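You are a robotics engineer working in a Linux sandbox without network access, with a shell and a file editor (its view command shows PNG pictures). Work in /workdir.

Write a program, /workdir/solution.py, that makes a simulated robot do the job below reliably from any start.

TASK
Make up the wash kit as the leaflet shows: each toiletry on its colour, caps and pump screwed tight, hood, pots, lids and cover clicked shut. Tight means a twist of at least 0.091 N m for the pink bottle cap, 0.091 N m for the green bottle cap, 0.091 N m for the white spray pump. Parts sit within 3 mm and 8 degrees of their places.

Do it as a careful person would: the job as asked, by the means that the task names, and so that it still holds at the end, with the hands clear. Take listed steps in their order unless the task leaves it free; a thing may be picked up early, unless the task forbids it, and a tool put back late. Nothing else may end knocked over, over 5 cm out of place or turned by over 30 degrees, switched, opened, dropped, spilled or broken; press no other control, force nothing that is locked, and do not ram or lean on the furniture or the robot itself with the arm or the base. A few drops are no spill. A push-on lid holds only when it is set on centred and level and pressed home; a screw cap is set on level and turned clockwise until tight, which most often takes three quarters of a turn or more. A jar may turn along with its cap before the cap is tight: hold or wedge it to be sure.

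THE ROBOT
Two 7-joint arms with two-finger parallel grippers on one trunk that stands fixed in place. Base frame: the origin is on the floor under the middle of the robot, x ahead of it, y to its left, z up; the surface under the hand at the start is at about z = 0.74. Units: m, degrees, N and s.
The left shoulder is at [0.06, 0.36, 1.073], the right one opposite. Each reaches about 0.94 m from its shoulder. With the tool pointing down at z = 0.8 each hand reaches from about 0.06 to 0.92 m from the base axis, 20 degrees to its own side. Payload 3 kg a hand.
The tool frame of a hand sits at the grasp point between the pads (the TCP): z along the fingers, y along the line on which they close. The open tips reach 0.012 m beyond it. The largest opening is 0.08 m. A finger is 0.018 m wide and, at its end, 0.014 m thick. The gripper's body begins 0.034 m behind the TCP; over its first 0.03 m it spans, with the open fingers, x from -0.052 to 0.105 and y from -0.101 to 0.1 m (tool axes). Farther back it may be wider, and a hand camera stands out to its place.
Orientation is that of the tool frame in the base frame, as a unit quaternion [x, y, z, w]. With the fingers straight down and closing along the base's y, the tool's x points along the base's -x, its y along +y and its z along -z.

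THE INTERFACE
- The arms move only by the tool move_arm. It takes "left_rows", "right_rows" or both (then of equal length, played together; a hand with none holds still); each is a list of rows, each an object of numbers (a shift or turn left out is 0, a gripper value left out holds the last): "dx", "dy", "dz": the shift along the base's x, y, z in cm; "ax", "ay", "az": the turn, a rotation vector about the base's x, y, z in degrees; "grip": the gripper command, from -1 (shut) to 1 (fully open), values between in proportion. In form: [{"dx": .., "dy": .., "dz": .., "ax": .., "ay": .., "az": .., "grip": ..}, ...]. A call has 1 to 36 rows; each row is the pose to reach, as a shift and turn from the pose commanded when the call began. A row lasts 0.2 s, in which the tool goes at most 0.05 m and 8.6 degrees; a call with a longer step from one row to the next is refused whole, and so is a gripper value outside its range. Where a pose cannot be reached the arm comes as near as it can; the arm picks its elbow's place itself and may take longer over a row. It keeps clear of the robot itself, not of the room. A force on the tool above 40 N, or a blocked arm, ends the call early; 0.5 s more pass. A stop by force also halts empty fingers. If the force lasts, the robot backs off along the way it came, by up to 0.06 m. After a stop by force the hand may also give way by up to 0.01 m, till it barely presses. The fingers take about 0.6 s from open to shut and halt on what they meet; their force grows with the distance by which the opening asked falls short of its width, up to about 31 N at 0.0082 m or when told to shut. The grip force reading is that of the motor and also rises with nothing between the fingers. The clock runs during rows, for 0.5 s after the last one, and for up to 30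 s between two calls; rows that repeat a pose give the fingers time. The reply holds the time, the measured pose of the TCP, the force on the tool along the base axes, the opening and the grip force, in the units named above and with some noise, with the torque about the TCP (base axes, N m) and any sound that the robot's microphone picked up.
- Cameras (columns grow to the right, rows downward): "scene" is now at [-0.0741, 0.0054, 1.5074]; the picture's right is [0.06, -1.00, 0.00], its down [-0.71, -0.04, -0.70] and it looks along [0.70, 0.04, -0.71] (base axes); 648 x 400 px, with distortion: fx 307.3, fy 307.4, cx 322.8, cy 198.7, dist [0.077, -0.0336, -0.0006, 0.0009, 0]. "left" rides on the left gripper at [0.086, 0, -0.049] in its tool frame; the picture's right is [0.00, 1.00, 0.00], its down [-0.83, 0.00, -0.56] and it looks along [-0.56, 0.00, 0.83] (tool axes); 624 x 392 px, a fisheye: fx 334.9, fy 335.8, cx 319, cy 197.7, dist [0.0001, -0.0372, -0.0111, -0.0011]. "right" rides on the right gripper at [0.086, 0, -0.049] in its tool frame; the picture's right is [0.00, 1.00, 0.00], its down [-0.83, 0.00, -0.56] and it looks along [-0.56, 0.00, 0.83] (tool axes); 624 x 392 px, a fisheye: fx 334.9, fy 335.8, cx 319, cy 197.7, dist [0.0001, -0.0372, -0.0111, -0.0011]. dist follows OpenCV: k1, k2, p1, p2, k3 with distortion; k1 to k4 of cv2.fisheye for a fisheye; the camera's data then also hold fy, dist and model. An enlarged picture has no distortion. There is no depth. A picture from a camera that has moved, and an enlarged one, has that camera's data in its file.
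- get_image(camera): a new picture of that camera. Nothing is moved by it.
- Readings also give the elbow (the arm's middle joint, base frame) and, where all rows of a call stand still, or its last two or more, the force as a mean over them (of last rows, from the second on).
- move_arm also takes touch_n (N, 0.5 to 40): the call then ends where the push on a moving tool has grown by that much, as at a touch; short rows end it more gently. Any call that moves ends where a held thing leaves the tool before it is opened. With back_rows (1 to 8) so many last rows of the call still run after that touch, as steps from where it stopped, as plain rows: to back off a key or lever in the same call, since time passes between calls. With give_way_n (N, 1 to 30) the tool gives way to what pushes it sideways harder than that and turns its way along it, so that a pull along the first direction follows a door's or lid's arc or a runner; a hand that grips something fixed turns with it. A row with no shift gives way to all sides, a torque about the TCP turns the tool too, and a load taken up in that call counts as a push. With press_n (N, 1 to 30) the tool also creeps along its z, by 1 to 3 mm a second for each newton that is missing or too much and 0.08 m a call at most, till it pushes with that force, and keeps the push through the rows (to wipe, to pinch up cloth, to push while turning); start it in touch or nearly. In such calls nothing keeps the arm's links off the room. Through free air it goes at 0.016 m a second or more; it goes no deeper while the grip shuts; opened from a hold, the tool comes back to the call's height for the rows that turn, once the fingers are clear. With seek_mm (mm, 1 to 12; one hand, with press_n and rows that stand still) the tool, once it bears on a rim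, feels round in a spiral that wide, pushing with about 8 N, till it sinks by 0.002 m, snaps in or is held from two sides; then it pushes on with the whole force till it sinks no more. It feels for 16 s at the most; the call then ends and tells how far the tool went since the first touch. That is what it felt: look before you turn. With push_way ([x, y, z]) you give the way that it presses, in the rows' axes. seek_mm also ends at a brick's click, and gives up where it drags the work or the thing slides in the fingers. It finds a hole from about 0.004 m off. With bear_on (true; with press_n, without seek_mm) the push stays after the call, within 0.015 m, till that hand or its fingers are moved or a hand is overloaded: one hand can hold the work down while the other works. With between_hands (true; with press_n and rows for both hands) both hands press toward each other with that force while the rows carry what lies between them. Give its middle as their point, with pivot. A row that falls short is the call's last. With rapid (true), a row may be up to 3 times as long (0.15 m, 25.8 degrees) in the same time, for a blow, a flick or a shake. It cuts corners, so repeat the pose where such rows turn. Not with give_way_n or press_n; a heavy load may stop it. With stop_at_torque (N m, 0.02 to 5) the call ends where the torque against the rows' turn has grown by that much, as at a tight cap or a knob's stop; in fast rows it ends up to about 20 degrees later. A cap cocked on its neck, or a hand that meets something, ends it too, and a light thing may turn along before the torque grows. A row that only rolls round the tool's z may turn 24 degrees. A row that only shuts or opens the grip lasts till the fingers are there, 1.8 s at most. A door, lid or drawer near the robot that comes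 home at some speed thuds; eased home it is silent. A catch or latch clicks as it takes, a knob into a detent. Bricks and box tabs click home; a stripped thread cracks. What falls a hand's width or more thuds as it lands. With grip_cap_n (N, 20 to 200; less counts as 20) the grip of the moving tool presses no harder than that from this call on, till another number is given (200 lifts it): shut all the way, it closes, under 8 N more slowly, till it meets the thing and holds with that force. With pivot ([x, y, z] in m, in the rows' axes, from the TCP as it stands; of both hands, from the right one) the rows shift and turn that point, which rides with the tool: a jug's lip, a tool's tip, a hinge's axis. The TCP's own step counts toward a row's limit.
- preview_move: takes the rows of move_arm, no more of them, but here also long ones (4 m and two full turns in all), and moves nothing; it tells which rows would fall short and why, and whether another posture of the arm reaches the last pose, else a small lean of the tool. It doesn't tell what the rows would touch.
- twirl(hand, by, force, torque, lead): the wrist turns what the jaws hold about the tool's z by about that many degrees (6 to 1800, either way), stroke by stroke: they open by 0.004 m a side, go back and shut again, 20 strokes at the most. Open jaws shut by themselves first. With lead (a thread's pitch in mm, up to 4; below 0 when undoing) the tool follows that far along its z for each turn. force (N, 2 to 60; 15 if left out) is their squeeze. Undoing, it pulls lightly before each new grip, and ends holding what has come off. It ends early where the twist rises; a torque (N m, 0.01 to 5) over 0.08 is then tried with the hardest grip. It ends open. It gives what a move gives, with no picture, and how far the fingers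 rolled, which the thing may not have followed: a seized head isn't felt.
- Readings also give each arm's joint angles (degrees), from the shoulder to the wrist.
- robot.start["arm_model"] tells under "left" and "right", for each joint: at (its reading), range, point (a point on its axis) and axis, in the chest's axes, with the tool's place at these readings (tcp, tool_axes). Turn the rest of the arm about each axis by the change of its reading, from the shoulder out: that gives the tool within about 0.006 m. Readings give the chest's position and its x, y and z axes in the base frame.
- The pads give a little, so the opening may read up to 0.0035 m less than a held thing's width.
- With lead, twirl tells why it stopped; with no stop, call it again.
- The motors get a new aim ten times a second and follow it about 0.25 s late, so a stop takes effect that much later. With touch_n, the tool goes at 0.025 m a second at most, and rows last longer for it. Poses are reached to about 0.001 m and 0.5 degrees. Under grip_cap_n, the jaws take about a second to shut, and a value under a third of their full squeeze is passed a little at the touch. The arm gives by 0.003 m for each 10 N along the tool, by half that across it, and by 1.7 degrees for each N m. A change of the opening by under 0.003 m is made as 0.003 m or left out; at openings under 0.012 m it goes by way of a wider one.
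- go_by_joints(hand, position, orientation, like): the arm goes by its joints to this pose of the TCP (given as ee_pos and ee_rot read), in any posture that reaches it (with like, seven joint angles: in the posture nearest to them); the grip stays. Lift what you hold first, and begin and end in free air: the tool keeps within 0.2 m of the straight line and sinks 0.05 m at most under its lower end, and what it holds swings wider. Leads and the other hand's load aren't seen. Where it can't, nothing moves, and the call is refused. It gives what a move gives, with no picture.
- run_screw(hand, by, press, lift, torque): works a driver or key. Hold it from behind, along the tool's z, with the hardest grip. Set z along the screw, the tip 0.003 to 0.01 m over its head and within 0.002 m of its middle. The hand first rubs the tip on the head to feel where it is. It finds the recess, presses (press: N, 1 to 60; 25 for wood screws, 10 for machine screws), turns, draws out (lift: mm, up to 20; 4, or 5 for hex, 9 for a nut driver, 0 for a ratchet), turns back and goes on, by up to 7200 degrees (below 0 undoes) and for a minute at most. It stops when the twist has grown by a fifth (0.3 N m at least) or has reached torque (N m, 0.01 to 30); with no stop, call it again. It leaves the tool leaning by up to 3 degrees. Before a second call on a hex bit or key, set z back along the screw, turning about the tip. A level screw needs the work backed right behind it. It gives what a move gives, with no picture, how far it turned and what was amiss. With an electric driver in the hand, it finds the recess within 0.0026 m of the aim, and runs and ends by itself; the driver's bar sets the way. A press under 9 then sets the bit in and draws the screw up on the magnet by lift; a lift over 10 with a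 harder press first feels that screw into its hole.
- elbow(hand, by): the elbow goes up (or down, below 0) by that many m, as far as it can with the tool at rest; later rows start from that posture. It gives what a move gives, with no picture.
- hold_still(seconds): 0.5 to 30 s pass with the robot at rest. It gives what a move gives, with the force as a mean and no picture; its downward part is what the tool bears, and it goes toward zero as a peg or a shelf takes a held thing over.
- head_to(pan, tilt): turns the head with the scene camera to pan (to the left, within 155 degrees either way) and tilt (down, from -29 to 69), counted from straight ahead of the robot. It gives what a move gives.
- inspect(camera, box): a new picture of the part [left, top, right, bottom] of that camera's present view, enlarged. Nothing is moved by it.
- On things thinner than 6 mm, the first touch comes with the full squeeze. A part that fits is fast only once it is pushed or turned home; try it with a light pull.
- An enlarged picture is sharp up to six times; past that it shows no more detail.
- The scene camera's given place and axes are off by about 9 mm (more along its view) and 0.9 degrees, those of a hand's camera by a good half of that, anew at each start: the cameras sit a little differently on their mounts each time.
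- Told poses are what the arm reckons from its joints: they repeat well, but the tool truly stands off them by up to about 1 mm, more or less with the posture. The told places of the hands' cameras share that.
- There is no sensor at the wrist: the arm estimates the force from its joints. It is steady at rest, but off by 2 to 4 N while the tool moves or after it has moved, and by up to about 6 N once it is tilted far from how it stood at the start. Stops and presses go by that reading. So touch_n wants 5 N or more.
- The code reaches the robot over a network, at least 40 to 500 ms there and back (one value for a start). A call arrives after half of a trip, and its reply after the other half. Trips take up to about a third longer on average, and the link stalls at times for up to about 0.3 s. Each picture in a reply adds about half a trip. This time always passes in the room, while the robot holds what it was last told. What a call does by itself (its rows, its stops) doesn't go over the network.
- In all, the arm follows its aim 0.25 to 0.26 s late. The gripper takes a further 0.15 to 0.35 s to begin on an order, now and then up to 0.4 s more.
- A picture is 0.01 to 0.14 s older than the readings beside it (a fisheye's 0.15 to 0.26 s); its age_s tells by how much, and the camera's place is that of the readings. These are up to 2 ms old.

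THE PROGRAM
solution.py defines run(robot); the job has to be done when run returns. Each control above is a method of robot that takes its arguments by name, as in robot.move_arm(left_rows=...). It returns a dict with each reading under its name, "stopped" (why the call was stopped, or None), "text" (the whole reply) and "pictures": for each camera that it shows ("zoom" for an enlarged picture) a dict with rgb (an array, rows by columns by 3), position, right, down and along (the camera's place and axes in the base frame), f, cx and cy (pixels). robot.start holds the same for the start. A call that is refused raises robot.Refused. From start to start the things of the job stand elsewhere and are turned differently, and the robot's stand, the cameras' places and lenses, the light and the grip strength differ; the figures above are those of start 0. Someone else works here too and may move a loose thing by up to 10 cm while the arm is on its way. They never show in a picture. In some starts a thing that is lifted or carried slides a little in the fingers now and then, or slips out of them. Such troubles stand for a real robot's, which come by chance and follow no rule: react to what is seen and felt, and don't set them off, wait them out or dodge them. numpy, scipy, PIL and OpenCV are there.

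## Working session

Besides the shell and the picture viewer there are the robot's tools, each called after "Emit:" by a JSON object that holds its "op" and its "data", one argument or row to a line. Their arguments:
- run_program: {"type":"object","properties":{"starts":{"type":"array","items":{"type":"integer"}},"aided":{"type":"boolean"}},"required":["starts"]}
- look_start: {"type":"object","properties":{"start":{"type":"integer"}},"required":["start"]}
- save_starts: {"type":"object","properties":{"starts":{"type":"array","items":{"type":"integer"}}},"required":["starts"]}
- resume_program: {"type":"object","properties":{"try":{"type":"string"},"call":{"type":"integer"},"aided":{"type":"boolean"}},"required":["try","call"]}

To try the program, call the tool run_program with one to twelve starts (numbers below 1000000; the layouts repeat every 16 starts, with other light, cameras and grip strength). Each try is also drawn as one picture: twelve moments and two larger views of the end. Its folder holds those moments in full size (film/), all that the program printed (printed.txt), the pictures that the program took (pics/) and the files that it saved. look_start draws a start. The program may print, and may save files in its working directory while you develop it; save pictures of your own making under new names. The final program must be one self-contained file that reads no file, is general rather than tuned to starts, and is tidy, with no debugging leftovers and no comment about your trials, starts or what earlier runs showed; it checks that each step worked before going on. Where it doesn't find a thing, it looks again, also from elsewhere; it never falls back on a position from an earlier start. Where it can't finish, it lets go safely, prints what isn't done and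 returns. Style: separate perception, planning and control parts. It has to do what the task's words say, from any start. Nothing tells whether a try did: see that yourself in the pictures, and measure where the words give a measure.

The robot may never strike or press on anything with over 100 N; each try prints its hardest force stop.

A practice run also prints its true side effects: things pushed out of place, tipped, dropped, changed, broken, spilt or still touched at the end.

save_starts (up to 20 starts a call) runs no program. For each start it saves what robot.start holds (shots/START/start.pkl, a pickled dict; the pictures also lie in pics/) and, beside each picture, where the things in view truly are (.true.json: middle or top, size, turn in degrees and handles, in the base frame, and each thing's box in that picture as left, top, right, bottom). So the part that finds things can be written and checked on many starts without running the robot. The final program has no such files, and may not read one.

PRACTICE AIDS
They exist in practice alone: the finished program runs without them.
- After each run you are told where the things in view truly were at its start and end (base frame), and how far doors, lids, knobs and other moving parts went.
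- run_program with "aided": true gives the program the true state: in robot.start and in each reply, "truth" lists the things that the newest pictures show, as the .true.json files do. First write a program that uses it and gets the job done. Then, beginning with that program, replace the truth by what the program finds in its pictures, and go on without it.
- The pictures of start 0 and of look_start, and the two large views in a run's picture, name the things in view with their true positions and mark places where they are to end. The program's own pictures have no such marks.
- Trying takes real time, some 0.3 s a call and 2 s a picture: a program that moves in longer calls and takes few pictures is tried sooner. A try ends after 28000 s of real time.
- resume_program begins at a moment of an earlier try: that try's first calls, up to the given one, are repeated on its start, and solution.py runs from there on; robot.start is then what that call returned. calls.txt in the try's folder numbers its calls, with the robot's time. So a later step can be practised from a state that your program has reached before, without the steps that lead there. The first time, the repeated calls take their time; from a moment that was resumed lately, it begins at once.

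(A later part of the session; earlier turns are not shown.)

View /workdir/pics/m.png

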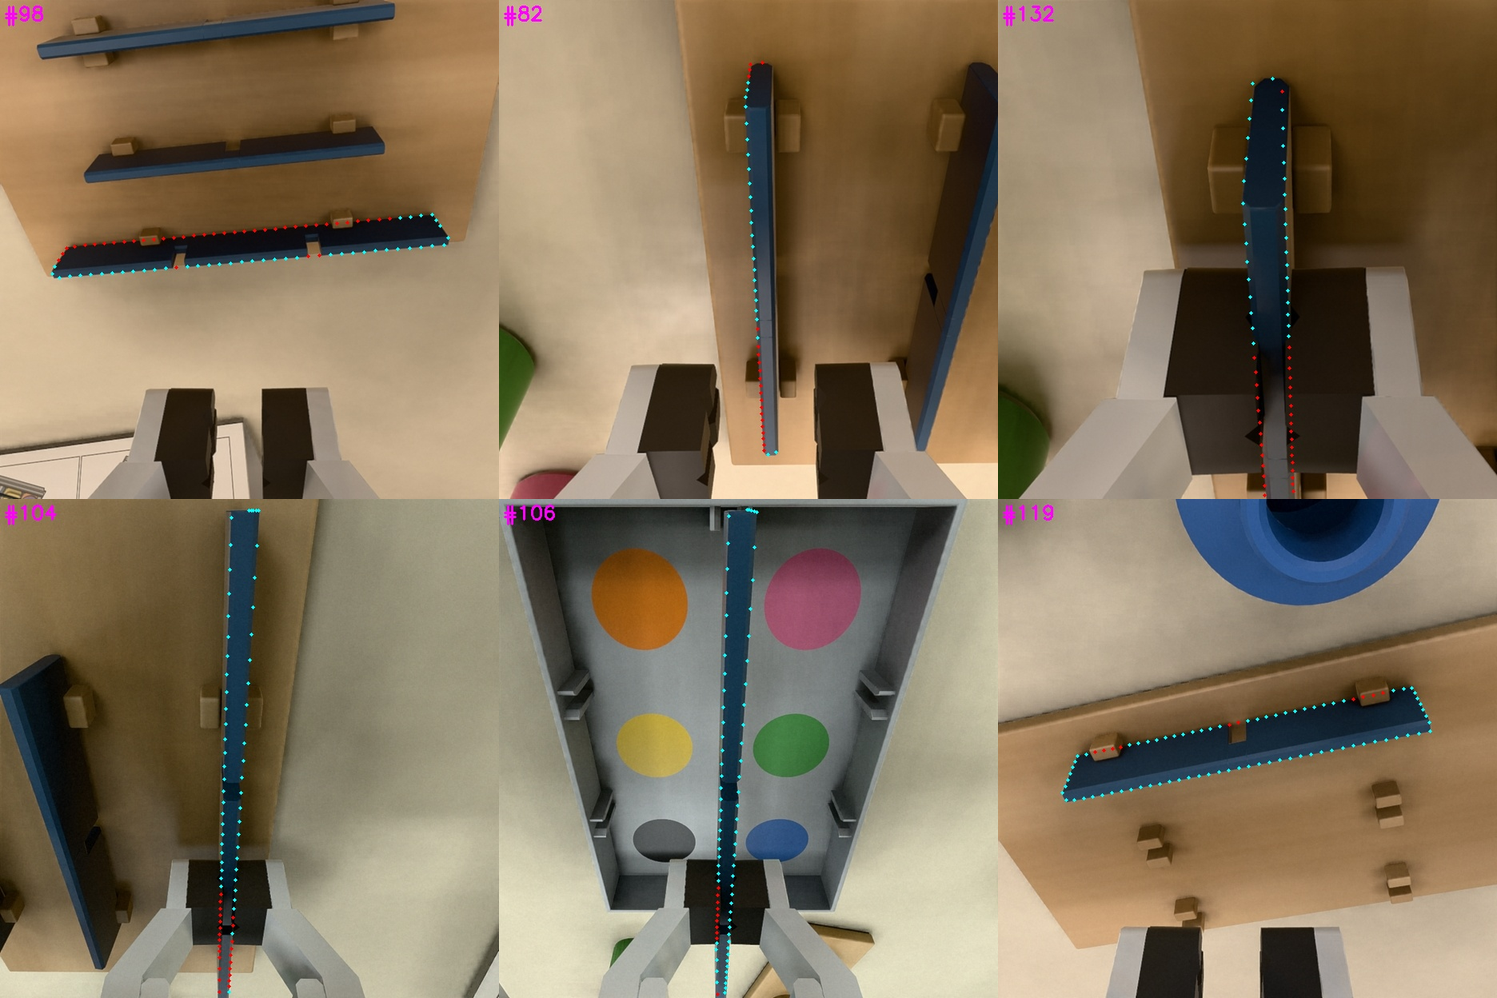

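```bash
cd /workdir; ls; wc -l src/*.py
```

```text
__pycache__
build.sh
dev
mk.sh
pics
runs
shots
solution.py
src
src_v1
start0
   96 src/0_head.py
  176 src/1_parts.py
  381 src/2_perception.py
  395 src/3_planning.py
  540 src/4_control.py
  155 src/5_job.py
 1743 total
```

```bash
cd /workdir; cat src/0_head.py src/1_parts.py
```

```text
"""Makes up the travel wash kit in the leaflet's order, with two arms and their hand cameras.

Lengths are in mm, angles in degrees; a pose is a 4 x 4 matrix in the base frame.
The parts: geometry, the kit's shapes, perception, planning, control, and the job itself.
"""
import itertools
from dataclasses import dataclass, replace

import cv2
import numpy as np
from scipy.ndimage import gaussian_filter1d, maximum_filter1d, uniform_filter1d
from scipy.optimize import least_squares
from scipy.spatial.transform import Rotation


class Trouble(Exception):
    """A step did not work out."""


class Missing(Trouble):
    """A thing is not where it was."""

    def __init__(self, name):
        super().__init__(f"the {name} is not where it was")
        self.name = name


# ======================================================================================
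# Geometry
# ======================================================================================

def turn(axes, angles):
    return Rotation.from_euler(axes, angles, degrees=True).as_matrix()


def make_pose(place=(0, 0, 0), rotation=np.eye(3)):
    pose = np.eye(4)
    pose[:3, :3], pose[:3, 3] = rotation, place
    return pose


def upright(x=0.0, y=0.0, z=0.0, yaw=0.0):
    return make_pose((x, y, z), turn("z", yaw))


def twist(vector):
    """The pose that shifts by vector[:3] and turns by the rotation vector vector[3:]."""
    return make_pose(vector[:3], Rotation.from_rotvec(vector[3:6], degrees=True).as_matrix())


def apply(pose, points):
    return np.asarray(points, float) @ pose[:3, :3].T + pose[:3, 3]


def inverse(pose):
    return make_pose(-pose[:3, 3] @ pose[:3, :3], pose[:3, :3].T)


def raised(pose, height):
    return upright(z=height) @ pose


def yaw_of(pose):
    return np.degrees(np.arctan2(pose[1, 0] - pose[0, 1], pose[0, 0] + pose[1, 1]))


def righted(pose):
    return upright(*pose[:3, 3], yaw_of(pose))


def tilt_of(pose):
    return np.degrees(np.arccos(np.clip(pose[2, 2], -1, 1)))


def wrap(angle, period=360):
    return (angle + period / 2) % period - period / 2


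def distance(a, b):
    return np.linalg.norm(a[:3, 3] - b[:3, 3])


def offset(a, b):
    """How far apart two poses are, seen from above."""
    return np.linalg.norm(a[:2, 3] - b[:2, 3])


def turn_between(a, b):
    """The rotation vector, in base axes, that takes pose a to pose b."""
    return Rotation.from_matrix(b[:3, :3] @ a[:3, :3].T).as_rotvec(degrees=True)


def ramp(value, zero, one):
    return np.clip((value - zero) / (one - zero), 0, 1)


# ======================================================================================
# The kit: each shape stands on its own z = 0, turned as in the case (x along the rows)
# ======================================================================================

NOMINAL_TABLE = 740.0
FLOOR, RIM, LEDGE = 4.0, 24.0, 13.4
DOT_RADIUS = 14.95
CELLS = {"pink": (-54, 27), "green": (0, 27), "blue": (54, 27),
         "orange": (-54, -27), "yellow": (0, -27), "black": (54, -27)}
SQUARE = 5


def ring(z, a, b=None, power=2, centre=(0, 0)):
    """A level outline: an ellipse, or with a higher power a rounded square."""
    angle = np.linspace(0, 2 * np.pi, 48, endpoint=False)
    c, s = np.cos(angle), np.sin(angle)
    size = (abs(c) ** power + abs(s) ** power) ** (-1 / power)
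    return np.c_[centre[0] + a * size * c, centre[1] + (b or a) * size * s, np.full(48, z)]


def rectangle(z, a, b, centre=(0, 0)):
    return np.array([(centre[0] + i * a, centre[1] + j * b, z) for i, j in ((1, 1), (-1, 1), (-1, -1), (1, -1))], float)


def lathe(*profile, power=2):
    """A convex piece from (z, half width[, half depth]) steps."""
    return np.array([ring(*step, power=power) for step in profile])


def block(z0, z1, a, b, centre=(0, 0)):
    return np.array([rectangle(z0, a, b, centre), rectangle(z1, a, b, centre)])


def bevelled(z0, z1, a, b, bevel):
    return np.array([rectangle(z, a - less, b - less) for z, less in ((z0, bevel), (z0 + bevel, 0), (z1 - bevel, 0), (z1, bevel))])


def frame_bars(z0, z1, a, b, thickness):
    h = thickness / 2
    return ([block(z0, z1, a, h, (0, s * (b - h))) for s in (1, -1)]
            + [block(z0, z1, h, b, (s * (a - h), 0)) for s in (1, -1)])


def resample(loop, step):
    """Points at even steps round a closed line."""
    closed = np.vstack([loop, loop[:1]])
    run = np.r_[0, np.cumsum(np.linalg.norm(np.diff(closed, axis=0), axis=1))]
    at = np.linspace(0, run[-1], max(4, int(np.ceil(run[-1] / step))), endpoint=False)
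    return np.stack([np.interp(at, run, closed[:, k]) for k in range(3)], axis=1)


def surface(pieces, step):
    """Points on the sides and tops of convex pieces."""
    loops = []
    for piece in pieces:
        rings = list(piece) + [0 * piece[-1] + piece[-1].mean(axis=0)]
        for low, high in zip(rings, rings[1:]):
            count = int(np.ceil(np.linalg.norm(high - low, axis=1).min() / step)) or 1
            loops += [low + (high - low) * k / count for k in range(count)]
    return np.vstack([resample(loop, step) for loop in loops])


class Shape:
    """pieces: convex pieces that show in the colour; frames: pieces of which a dark border shows;
    rims: (loop, what is inside it), seen from above; others: pieces that only take up room;
    period: the turn after which its outline is the same (0: round); faced: it has a front all the same."""

    def __init__(self, colour, period, pieces, rims=(), others=(), frames=(), step=3.5, faced=False):
        self.colour, self.period = colour, period
        self.pieces, self.rims, self.frames = list(pieces), list(rims), list(frames)
        self.symmetry = 360 if faced else period
        self.points = surface(self.pieces + list(others), step)
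        corners = np.vstack([p.reshape(-1, 3) for p in self.pieces] + [loop for loop, _ in self.rims])
        self.corners = np.vstack([corners] + [p.reshape(-1, 3) for p in self.frames])
        self.middle = (corners.min(axis=0) + corners.max(axis=0)) / 2
        self.radius = np.linalg.norm(corners - self.middle, axis=1).max()
        self.height = self.points[:, 2].max()
        self.box = np.c_[self.points.min(axis=0), self.points.max(axis=0)].reshape(1, 6)


def bottle_shape(colour):
    return Shape(colour, 0, [lathe((0, 20), (56.5, 20), (62.5, 10)), lathe((62.5, 10), (73.9, 10), (74.7, 9.2))],
                 [(ring(74.7, 6.9), "hollow")], faced=True)


def pot_shape(colour):
    return Shape(colour, 0, [lathe((0, 21.4), (20.3, 21.6)), lathe((20.3, 18.2), (25.4, 18.2), (26.2, 17.2))],
                 [(ring(26.2, 15.3), "hollow")])


def cap_shape(colour, radius, height, bevel):
    return Shape(colour, 0, [lathe((0, radius), (height - bevel, radius), (height, radius - bevel))])


def divider_shape(half_length):
    return Shape("blue", 180, [bevelled(0, 19.1, half_length, 1.6, 0.8)])


CASE = Shape("grey", 360, [],
             [(ring(FLOOR, DOT_RADIUS, centre=cell), colour) for colour, cell in CELLS.items()]
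             + [(rectangle(RIM - 0.2, 79.1, 52.05), "hollow")],
             frame_bars(0, RIM, 82, 55, 3) + frame_bars(11, LEDGE, 85.7, 58.6, 3.6))
LONG_DIVIDER, SHORT_DIVIDER = divider_shape(78.5), divider_shape(51.5)
NOZZLE = Shape("white", 0, [lathe((8.0, 10), (9.7, 10)), lathe((9.7, 4.6), (16.1, 2.9))],
               [(ring(16.2, 1.2), "hollow")], [lathe((0, 6.9), (8, 6.9))], step=2.5)
PUMP = Shape("white", 0, [lathe((53.5, 13.6), (68.4, 13.7)), lathe((68.4, 9), (73.7, 9)), lathe((73.7, 6.5), (86.2, 6.5))],
             others=[lathe((0, 2), (53.5, 2))])
HOLDER = Shape("yellow", 90, [lathe((0, 22.8), (8.3, 23), power=SQUARE),
                              lathe((8.3, 20.3), (14.8, 20.3), (15.5, 19.5), power=SQUARE)],
               [(ring(15.4, 17.4, power=SQUARE), "hollow")])
SOAP = Shape("soap", 90, [lathe((0, 13.4), (3, 16.4), (18.1, 16.4), (21.1, 13.4), power=SQUARE)])
SOAP_LID = Shape("yellow", 90, [lathe((0, 23.1), (19.3, 23.2), (20.9, 21.6), power=SQUARE)])
TUBE = Shape("black", 180, [lathe((37.3, 12.7, 11.2), (52, 14.2, 9.4)), lathe((52, 14.2, 9.4), (68, 16.2, 5.1)),
                            lathe((68, 16.2, 5.1), (82.7, 19, 0.6))],
             others=[lathe((0, 16.5), (15, 14.5), (17, 13), (37, 13)), block(83, 89, 19, 1)], faced=True)
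COVER = Shape("blue", 180, [bevelled(96.7, 114.2, 29.4, 7, 1.4)], others=[block(0, 98.3, 85.8, 58.9)],
              frames=[block(0, 7.9, 85.8, 58.9)], step=6)
RACK = Shape("wood", 360, [block(0, 8, 96, 58)], step=6)
STAND = Shape("wood", 360, [block(0, 8, 96, 26)], others=[lathe((8, 8), (65, 8)) + (67, 0, 0)], step=5)
RACK_PITCH = 40.0
LEAFLET_SLOPE = np.array([130.0, 0.0, 268.0])

SHAPES = {
    "long divider": LONG_DIVIDER, "first short divider": SHORT_DIVIDER, "second short divider": SHORT_DIVIDER,
    "pink bottle": bottle_shape("pink"), "green bottle": bottle_shape("green"), "blue bottle": bottle_shape("blue"),
    "first nozzle": NOZZLE, "second nozzle": NOZZLE, "pump": PUMP,
    "pink cap": cap_shape("pink", 13.7, 22.9, 1), "green cap": cap_shape("green", 13.7, 22.9, 1),
    "hood": cap_shape("blue", 11.8, 22.7, 0.8),
    "orange pot": pot_shape("orange"), "soap holder": HOLDER, "tube": TUBE,
    "soap": SOAP, "purple pot": pot_shape("purple"),
    "soap lid": SOAP_LID, "pot lid": cap_shape("purple", 21.7, 12.3, 1.7), "cover": COVER,
    "case": CASE, "rack": RACK, "stand": STAND,
}
IN_CELLS = {"pink": "pink bottle", "green": "green bottle", "blue": "blue bottle",
            "orange": "orange pot", "yellow": "soap holder", "black": "tube"}
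RACK_HEIGHT = {LONG_DIVIDER: 8.0, SHORT_DIVIDER: 8.0, NOZZLE: 8.0, PUMP: 12.0}


@dataclass
class Fitting:
    """How a part goes onto its base. entry: how far above its seat it has to be in line; rest: how far above
    it it lies before it is fastened; handle: the part by which it can be lifted afterwards, with all under it;
    mark: the part that shows the seat better than the base does."""
    base: str
    seat: np.ndarray
    entry: float
    fastening: str = None
    rest: float = 0.0
    handle: str = None
    mark: str = None


def in_cell(colour, handle=None):
    return Fitting("case", upright(*CELLS[colour], FLOOR), RIM - FLOOR, handle=handle)


FITTINGS = {
    "long divider": Fitting("case", upright(z=FLOOR), RIM - FLOOR),
    "first short divider": Fitting("case", upright(-27, 0, FLOOR, 90), RIM - FLOOR),
    "second short divider": Fitting("case", upright(27, 0, FLOOR, 90), RIM - FLOOR),
    "pink bottle": in_cell("pink"), "green bottle": in_cell("green"), "blue bottle": in_cell("blue"),
    "first nozzle": Fitting("pink bottle", upright(z=66.7), 8, "push", 1),
    "second nozzle": Fitting("green bottle", upright(z=66.7), 8, "push", 1),
    "pump": Fitting("blue bottle", upright(z=9.5), 66, "screw", 5, "pump"),
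    "pink cap": Fitting("pink bottle", upright(z=63), 20, "screw", 5.5, "pink cap", "first nozzle"),
    "green cap": Fitting("green bottle", upright(z=63), 20, "screw", 5.5, "green cap", "second nozzle"),
    "hood": Fitting("pump", upright(z=68.4), 18, "click", 1, "hood"),
    "soap holder": in_cell("yellow"), "orange pot": in_cell("orange"), "tube": in_cell("black", "tube"),
    "soap": Fitting("soap holder", upright(z=2), 14),
    "purple pot": Fitting("orange pot", upright(z=20.3), 6, "press", 1, "purple pot"),
    "soap lid": Fitting("soap holder", upright(z=8.3), 15, "press", 1),
    "pot lid": Fitting("purple pot", upright(z=20.3), 6, "press", 1, "purple pot"),
    "cover": Fitting("case", upright(z=LEDGE), 92, "click", 1.3),
}
```

```bash
cd /workdir; cat src/2_perception.py
```

```text
# ======================================================================================
# Perception
# ======================================================================================

TABLE_TINT = np.array([1.05, 1.0, 0.86], np.float32)
HUES = {  # hue, its tolerance, least and greatest saturation
    "pink": (340, 20, 0.22, 1.1), "soap": (0, 26, 0.10, 0.36), "green": (120, 35, 0.22, 1.1),
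    "blue": (210, 22, 0.26, 1.1), "purple": (275, 30, 0.16, 1.1),
    "orange": (26, 7.5, 0.58, 1.1), "yellow": (47, 8, 0.48, 1.1),
}


def likeness(rgb, colour):
    """0 to 1: how well pixels (balanced, table brightness near 1) show a colour."""
    hsv = cv2.cvtColor(np.ascontiguousarray(rgb, np.float32), cv2.COLOR_RGB2HSV)
    hue, saturation, value = hsv[..., 0], hsv[..., 1], hsv[..., 2]
    if colour == "black":
        return ramp(value, 0.42, 0.30) * ramp(saturation * value, 0.13, 0.08)
    if colour == "white":
        return ramp(saturation, 0.155, 0.115) * ramp(value, 0.5, 0.65)
    if colour == "paper":
        return ramp(saturation, 0.155, 0.125) * ramp(value, 0.8, 0.9)
    middle, tolerance, least, most = HUES[colour]
    return (ramp(abs(wrap(hue - middle)), 1.2 * tolerance, 0.8 * tolerance) * ramp(value, 0.04, 0.1)
            * ramp(saturation, 0.85 * least, 1.15 * least) * ramp(saturation, most + 0.05, most - 0.05))


def told_pose(picture):
    axes = np.array([picture["right"], picture["down"], picture["along"]]).T
    return make_pose(1000 * np.array(picture["position"]), Rotation.from_matrix(axes).as_matrix())


class Camera:
    """A hand's camera, with what has been learnt of its mount, lens and colour cast."""

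    def __init__(self, picture, tool):
        self.lens = picture
        self.told_mount = inverse(tool) @ told_pose(picture)
        self.mount_error, self.focus, self.gain = np.eye(4), 1.0, None

    @property
    def mount(self):
        return self.told_mount @ self.mount_error

    def balance(self, rgb):
        """Learns the colour cast from a picture that is mostly table."""
        pixels = rgb.reshape(-1, 3).astype(np.float32)
        table = pixels[(pixels.max(axis=1) < 248) & (pixels[:, 1] > 0.7 * np.median(pixels[:, 1]))
                       & (pixels[:, 2] < 0.95 * pixels[:, 1])]
        self.gain = TABLE_TINT / np.median(table / table[:, 1:2], axis=0)

    def box_round(self, tool, points):
        """The part of the fisheye picture that holds the points."""
        local = apply(inverse(tool @ self.mount), points)
        aside = np.hypot(local[:, 0], local[:, 1]) + 1e-9
        angle = np.minimum(np.arctan2(aside, local[:, 2]), 1.0)
        bent = angle * np.polyval(list(self.lens["dist"])[::-1] + [1], angle ** 2)
        pixels = local[:, :2] * (self.lens["f"] * bent / aside)[:, None] + (self.lens["cx"], self.lens["cy"])
        size = np.array(self.lens["rgb"].shape[1::-1])
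        low = np.clip(pixels.min(axis=0), 0, size - 60)
        high = np.clip(np.maximum(pixels.max(axis=0), low + 60), 0, size)
        return [int(v) for v in (*low, *high)]


class View:
    """An enlarged picture, which has no distortion."""

    def __init__(self, picture, camera):
        if camera.gain is None:
            camera.balance(picture["rgb"])
        self.picture, self.camera, self.told = picture, camera, told_pose(picture)
        image = cv2.GaussianBlur(picture["rgb"].astype(np.float32), (0, 0), 0.8) * camera.gain
        self.image = image / np.percentile(image[::4, ::4, 1], 80)
        self.size = np.array(image.shape[1::-1])
        self.centre = np.array([picture["cx"], picture["cy"]])

    @property
    def pose(self):
        return self.told @ self.camera.mount_error

    @property
    def focal(self):
        return self.picture["f"] * self.camera.focus

    def project(self, points):
        local = apply(inverse(self.pose), points)
        return self.centre + self.focal * local[..., :2] / np.maximum(local[..., 2:], 5)

    def depth(self, points):
        return apply(inverse(self.pose), points)[..., 2]

    def scale(self, point):
        """Pixels for each mm at a point."""
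        return self.focal / max(self.depth(point), 5)

    def on_level(self, pixel, z):
        eye = self.pose
        ray = eye[:3, :3] @ np.r_[(np.asarray(pixel) - self.centre) / self.focal, 1]
        return eye[:3, 3] + ray * (z - eye[2, 3]) / min(ray[2], -0.05)

    def holds(self, pixels, margin=0):
        return ((pixels >= margin) & (pixels < self.size - margin)).all(axis=-1)

    def sample(self, pixels):
        pixels = pixels.astype(np.float32)
        return cv2.remap(self.image, pixels[..., 0], pixels[..., 1], cv2.INTER_LINEAR, borderMode=cv2.BORDER_REPLICATE)

    def hidden(self, points, clutter):
        """Which of the points lie behind a cloud of other points."""
        if clutter is None or not len(points):
            return np.zeros(len(points), bool)
        cell = 2.5 * self.scale(points.mean(axis=0))
        nearest = np.full((self.size / cell).astype(int) + 1, 1e4, np.float32)
        pixels, depth = self.project(clutter), self.depth(clutter)
        seen = self.holds(pixels) & (depth > 20)
        np.minimum.at(nearest, tuple((pixels[seen] / cell).astype(int).T), depth[seen])
        nearest = cv2.morphologyEx(nearest, cv2.MORPH_OPEN, np.ones((3, 3)))
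        index = (np.clip(self.project(points), 0, self.size - 1) / cell).astype(int)
        return nearest[tuple(index.T)] < self.depth(points) - 4


@dataclass
class Edges:
    """Points on a shape's outline (in its own frame), and where a picture shows them."""
    points: np.ndarray
    normals: np.ndarray
    pixels: np.ndarray
    strength: np.ndarray

    def misfit(self, view, pose):
        """How far, in mm, each point lies outside its edge in the picture."""
        places = apply(pose, self.points)
        return ((view.project(places) - self.pixels) * self.normals).sum(axis=1) * view.depth(places) / view.focal


@dataclass
class Sighting:
    pose: np.ndarray
    support: float
    edges: Edges = None


def outline(view, shape, pose, clutter=None):
    """The points of a shape at which a picture should show edges, their outward normals, and what lies inside."""
    loops = []
    for k, piece in enumerate(shape.pieces + shape.frames):
        corners = piece.reshape(-1, 3)
        hull = cv2.convexHull(view.project(apply(pose, corners)).astype(np.float32), returnPoints=False)
        loops.append((corners[hull[:, 0]], shape.colour if k < len(shape.pieces) else "hollow"))
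    hulls = [view.project(apply(pose, loop)).astype(np.float32) for loop, _ in loops[:len(shape.pieces)]]
    points, normals, kinds = [], [], []
    for k, (loop, kind) in enumerate(loops + shape.rims):
        length = np.linalg.norm(loop - np.roll(loop, 1, axis=0), axis=1).sum()
        local = resample(loop, np.clip(shape.radius / 18, length / 100, length / 16))
        pixels = view.project(apply(pose, local))
        way = np.roll(pixels, -1, axis=0) - np.roll(pixels, 1, axis=0)
        way *= np.sign(cv2.contourArea(pixels.astype(np.float32), True)) / (np.linalg.norm(way, axis=1)[:, None] + 1e-9)
        keep = view.holds(pixels, 4)
        for m, hull in enumerate(hulls if k < len(loops) else []):
            if m != k:
                keep &= [cv2.pointPolygonTest(hull, tuple(pixel), True) < -1 for pixel in pixels]
        points.append(local[keep])
        normals.append(way[keep, ::-1] * (1, -1))
        kinds += [kind] * keep.sum()
    points, normals, kinds = np.vstack(points), np.vstack(normals), np.array(kinds)
    seen = ~view.hidden(apply(pose, points), clutter)
    return points[seen], normals[seen], kinds[seen]


def edge_scores(view, pixels, normals, kinds, steps):
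    """For steps along each normal: how much the picture there looks like the edge that is expected."""
    strips = view.sample(pixels[:, None] + steps[None, :, None] * normals[:, None])
    slope = gaussian_filter1d(strips, 2, axis=1, order=1) / (uniform_filter1d(strips.max(axis=2), 9, axis=1) + 0.15)[..., None]
    scores = np.linalg.norm(slope, axis=2)
    for kind in set(kinds):
        rows = kinds == kind
        if kind == "hollow":
            scores[rows] *= slope[rows].sum(axis=2) > 0
        else:
            like = uniform_filter1d(likeness(strips[rows], kind), 5, axis=1)
            scores[rows] *= np.roll(like, 6, axis=1) * (1 - 0.7 * np.roll(like, -6, axis=1))
    scores[:, :6] = scores[:, -6:] = 0
    return np.sqrt(scores / (scores + 0.04))


def match_edges(view, shape, pose, span, clutter=None, vote=False):
    """Finds the shape's edges within span mm; with vote, round the common shift that suits most of them."""
    points, normals, kinds = outline(view, shape, pose, clutter)
    if len(points) < 12:
        return None
    pixels = view.project(apply(pose, points))
    reach = max(span * view.scale(apply(pose, shape.middle)), 2.0)
    steps = np.arange(-np.ceil(1.5 * reach) - 4, np.ceil(1.5 * reach) + 4.1, 0.5)
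    scores = edge_scores(view, pixels, normals, kinds, steps)
    rows, expected = np.arange(len(points)), np.zeros(len(points))
    if vote:
        grid = np.linspace(-reach, reach, 21)
        shifts = np.array(list(itertools.product(grid, grid)))
        broad = maximum_filter1d(scores, int(reach / 3) | 1, axis=1)
        columns = np.rint(2 * (shifts @ normals.T - steps[0])).astype(int)
        votes = (broad[rows, columns] ** 2).sum(axis=1) * (1 - 0.05 * (shifts ** 2).sum(axis=1) / reach ** 2)
        expected, reach = normals @ shifts[votes.argmax()], max(reach / 3, 2.0)
    best = (scores * np.exp(-0.5 * ((steps - expected[:, None]) / reach) ** 4)).argmax(axis=1)
    return Edges(points, normals, pixels + steps[best, None] * normals, ramp(scores[rows, best], 0.15, 0.45))


def fit_shape(view, shape, guess, sigma, span, clutter=None, about=None):
    """Refines a pose on a picture's edges. sigma tells how far it may shift and turn, in the frame given by about."""
    middle = apply(guess, shape.middle)
    about = make_pose(middle) if about is None else about
    sigma = np.array(sigma, float)
    change = np.zeros(6)

    def moved(vector):
        return about @ twist(vector) @ inverse(about) @ guess

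    fine = max(0.25, 1.0 / view.scale(middle))
    for k, width in enumerate((span, max(span / 3, 3 * fine), 3 * fine, 2 * fine)):
        edges = match_edges(view, shape, moved(change), width, clutter, vote=k == 0)
        if edges is None:
            return Sighting(guess, 0.0)
        for softness in (1.0, 0.5, 0.3, 0.3):
            misfit = edges.misfit(view, moved(change))
            slopes = np.stack([(edges.misfit(view, moved(change + 0.01 * e)) - misfit) / 0.01 for e in np.eye(6)], axis=1)
            weights = edges.strength / (1 + (misfit / (softness * width)) ** 2) ** 2 * 12 / len(misfit) / (0.4 * fine) ** 2
            normal = slopes.T @ (slopes * weights[:, None]) + np.diag(sigma ** -2)
            change -= np.linalg.solve(normal, slopes.T @ (weights * misfit) + change / sigma ** 2)
    close = abs(edges.misfit(view, moved(change))) < 1.6 * fine
    return Sighting(moved(change), float(np.mean(close * edges.strength)), edges)


def standing(shape, shift=10.0, height=0.3):
    """The sigma of a thing that stands on a known level."""
    return shift, shift, height, 0.05, 0.05, 10.0 if shape.period else 0.01


def silhouette(view, shape, pose, shrink):
    """A template that rewards the shape's colour inside its outline and punishes it round about."""
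    hulls = [cv2.convexHull(view.project(apply(pose, piece.reshape(-1, 3))).astype(np.float32))[:, 0] * shrink
             for piece in shape.pieces]
    corner = np.floor(np.vstack(hulls).min(axis=0)) - 5
    inside = np.zeros((np.vstack(hulls).max(axis=0) - corner + 6).astype(int)[::-1], np.uint8)
    for hull in hulls:
        cv2.fillConvexPoly(inside, np.rint(16 * (hull - corner)).astype(np.int32), 1, shift=4)
    border = cv2.dilate(inside, np.ones((9, 9))) - cv2.dilate(inside, np.ones((3, 3)))
    return (inside / inside.sum() - border / border.sum()).astype(np.float32), corner


def rough_places(view, shape, level, yaws):
    """Poses, best first, at which a standing shape covers a patch of its colour."""
    mask = likeness(view.image, shape.colour)
    _, _, stats, centres = cv2.connectedComponentsWithStats((mask > 0.5).astype(np.uint8))
    found = []
    for (left, top, width, height, area), centre in zip(stats[1:], centres[1:]):
        middle = view.on_level(centre, level + shape.middle[2])
        extent = shape.radius * view.scale(middle)
        if area < max(12, 0.03 * extent ** 2) or view.depth(middle) > 900:
            continue
        shrink = min(1.0, max(24 / extent, 1.0 / view.scale(middle)))
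        small = cv2.resize(mask, None, fx=shrink, fy=shrink, interpolation=cv2.INTER_AREA)
        options = []
        for yaw in yaws:
            pose = upright(*middle[:2], level, yaw)
            for _ in range(2):
                template, corner = silhouette(view, shape, pose, shrink)
                rim = np.array(template.shape[::-1])
                if rim.max() > 700:
                    break
                padded = cv2.copyMakeBorder(small, rim[1], rim[1], rim[0], rim[0], cv2.BORDER_CONSTANT)
                low = (np.array([left, top]) * shrink).astype(int)
                high = (np.array([left + width, top + height]) * shrink).astype(int) + 2 * rim
                response = cv2.matchTemplate(padded[low[1]:high[1], low[0]:high[0]], template, cv2.TM_CCORR)
                _, score, _, at = cv2.minMaxLoc(response)
                anchor = apply(pose, shape.middle)
                place = view.on_level(view.project(anchor) + (low + at - rim - corner) / shrink, anchor[2])
                pose = upright(*(place - anchor)[:2]) @ pose
                if np.linalg.norm(place - anchor) < 0.3 * shape.radius:
                    options.append((score, pose))
                    break
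        found += sorted(options, key=lambda option: -option[0])[:1]
    return [pose for score, pose in sorted(found, key=lambda option: -option[0]) if score > 0.3]


def detect(view, shape, level, clutter=None, most=4):
    """Sightings of a standing shape anywhere in a picture, best first."""
    yaws = np.arange(0, shape.period, 270 / shape.radius) - 90 - shape.period / 2 if shape.period else [-90]
    sightings = []
    for pose in rough_places(view, shape, level, yaws)[:most]:
        if view.holds(view.project(apply(pose, shape.corners))).mean() > 0.7:
            sightings.append(fit_shape(view, shape, pose, standing(shape), 4, clutter))
    return sorted(sightings, key=lambda sighting: -sighting.support)


def detect_case(view, level, slack=0.3, filled=()):
    """The case, found by the pattern of its coloured dots, or of the parts in the cells that are filled."""
    dots = {}
    for colour in CELLS:
        _, _, stats, centres = cv2.connectedComponentsWithStats((likeness(view.image, colour) > 0.5).astype(np.uint8))
        places = [view.on_level(centre, level + FLOOR) for centre in centres[1:]]
        dots[colour] = [place[:2] for place, area in zip(places, stats[1:, 4]) if 200 < area / view.scale(place) ** 2 < 1200]
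        if colour in filled:
            dots[colour] = [sighting.pose[:2, 3] for sighting in detect(view, SHAPES[IN_CELLS[colour]], level + FLOOR, most=2)]
    best, best_score = None, 2.7 if filled else 3.0
    for first, second in itertools.combinations(CELLS, 2):
        for a, b in itertools.product(dots[first], dots[second]):
            u, v = b - a, np.subtract(CELLS[second], CELLS[first])
            yaw = np.degrees(np.arctan2(u[1], u[0]) - np.arctan2(v[1], v[0]))
            pose = upright(*(a + b) / 2, level, yaw) @ upright(*-np.add(CELLS[first], CELLS[second]) / 2)
            score = sum(max([ramp(np.linalg.norm(apply(pose, (*cell, 0))[:2] - dot), 15, 3) for dot in dots[colour]] + [0])
                        for colour, cell in CELLS.items())
            if score > best_score:
                best, best_score = pose, score
    if best is None:
        return None
    walls = apply(best, CASE.points)
    sigma = (10, 10, slack, 0.1 * slack, 0.1 * slack, 5)
    rough = fit_shape(view, CASE, best, sigma, 8, walls)
    return fit_shape(view, CASE, rough.pose, sigma, 2, apply(rough.pose, CASE.points))


def calibrate(camera, sightings, level, slack):
    """Adjusts a camera's mount and focus so that its views of the case agree. Returns the case's pose and the rest error."""
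    first = sightings[0][1].pose

    def misfits(values):
        camera.mount_error, camera.focus = twist(values[:6]), 1 + values[6] / 100
        case = upright(values[7], values[8], level + slack * values[9], values[10])
        return np.concatenate([s.edges.misfit(view, case) * s.edges.strength for view, s in sightings] + [values[[6, 9]]])

    values = np.r_[np.zeros(7), first[:2, 3], 0, yaw_of(first)]
    for softness in (3.0, 0.5, 0.2):
        values = least_squares(misfits, values, loss="soft_l1", f_scale=softness).x
    error = float(np.median(abs(misfits(values))))
    return upright(values[7], values[8], level + slack * values[9], values[10]), error


def confirm(views, shape, pose, clutter):
    """A pose as all the views that show it agree on it, and how well they bear it out."""
    sightings = []
    for view in views:
        corners = apply(pose, shape.corners)
        if (view.holds(view.project(corners)) & ~view.hidden(corners, clutter)).mean() > 0.75:
            sightings.append(fit_shape(view, shape, pose, standing(shape, 2), 3, clutter))
    if not sightings:
        return Sighting(pose, 0.0)
    best = max(sightings, key=lambda sighting: sighting.support)
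    return Sighting(best.pose, (sum(s.support for s in sightings) + 0.3) / (len(sightings) + 0.5))


def leaflet_points(views, level):
    """Points on the leaflet, which leans back behind the work: a large patch of paper white."""
    feet = {}
    for view in views:
        _, labels, stats, _ = cv2.connectedComponentsWithStats((likeness(view.image, "paper")[::4, ::4] > 0.5).astype(np.uint8))
        for label in np.flatnonzero(stats[1:, 4] > 250) + 1:
            places = np.array([view.on_level(4 * pixel[::-1], level) for pixel in np.argwhere(labels == label)])
            if places[:, 0].min() > 800:
                for x, y, _ in places:
                    feet[round(y / 10)] = min(feet.get(round(y / 10), x), x)
    rise = np.linspace(0, 1, 25)[:, None] * LEAFLET_SLOPE
    return np.vstack([np.zeros((0, 3))] + [(x, 10 * k, level) + rise for k, x in feet.items() if x < 1080])


def label_yaw(view, pose, clutter):
    """The yaw of a bottle, from the edges of its label; None if neither shows."""
    angles = np.arange(0, 360, 2.0)
    around = np.c_[np.cos(np.radians(angles)), np.sin(np.radians(angles)), 0 * angles]
    foot = pose[:3, 3]
    points = foot + 20 * around[None] + np.arange(26, 50, 2)[:, None, None] * (0, 0, 1)
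    toward = view.pose[:3, 3] - foot
    facing = around[:, :2] @ toward[:2] / np.linalg.norm(toward[:2]) > 0.4
    free = facing & ~view.hidden(points.reshape(-1, 3), clutter).reshape(points.shape[:2]) & view.holds(view.project(points))
    saturation = cv2.cvtColor(view.sample(view.project(points)), cv2.COLOR_RGB2HSV)[..., 1]
    seen = free.sum(axis=0) >= 4
    white = ramp((ramp(saturation, 0.3, 0.2) * free).sum(axis=0) / np.maximum(free.sum(axis=0), 1), 0.15, 0.45)
    if not 4 < white[seen].sum() < seen.sum() - 3:
        return None
    errors = [abs((abs(wrap(angles - centre)) < 52) - white)[seen].sum() for centre in np.arange(360)]
    return wrap(np.argmin(gaussian_filter1d(errors, 1.5, mode="wrap")) + 90.0)
```

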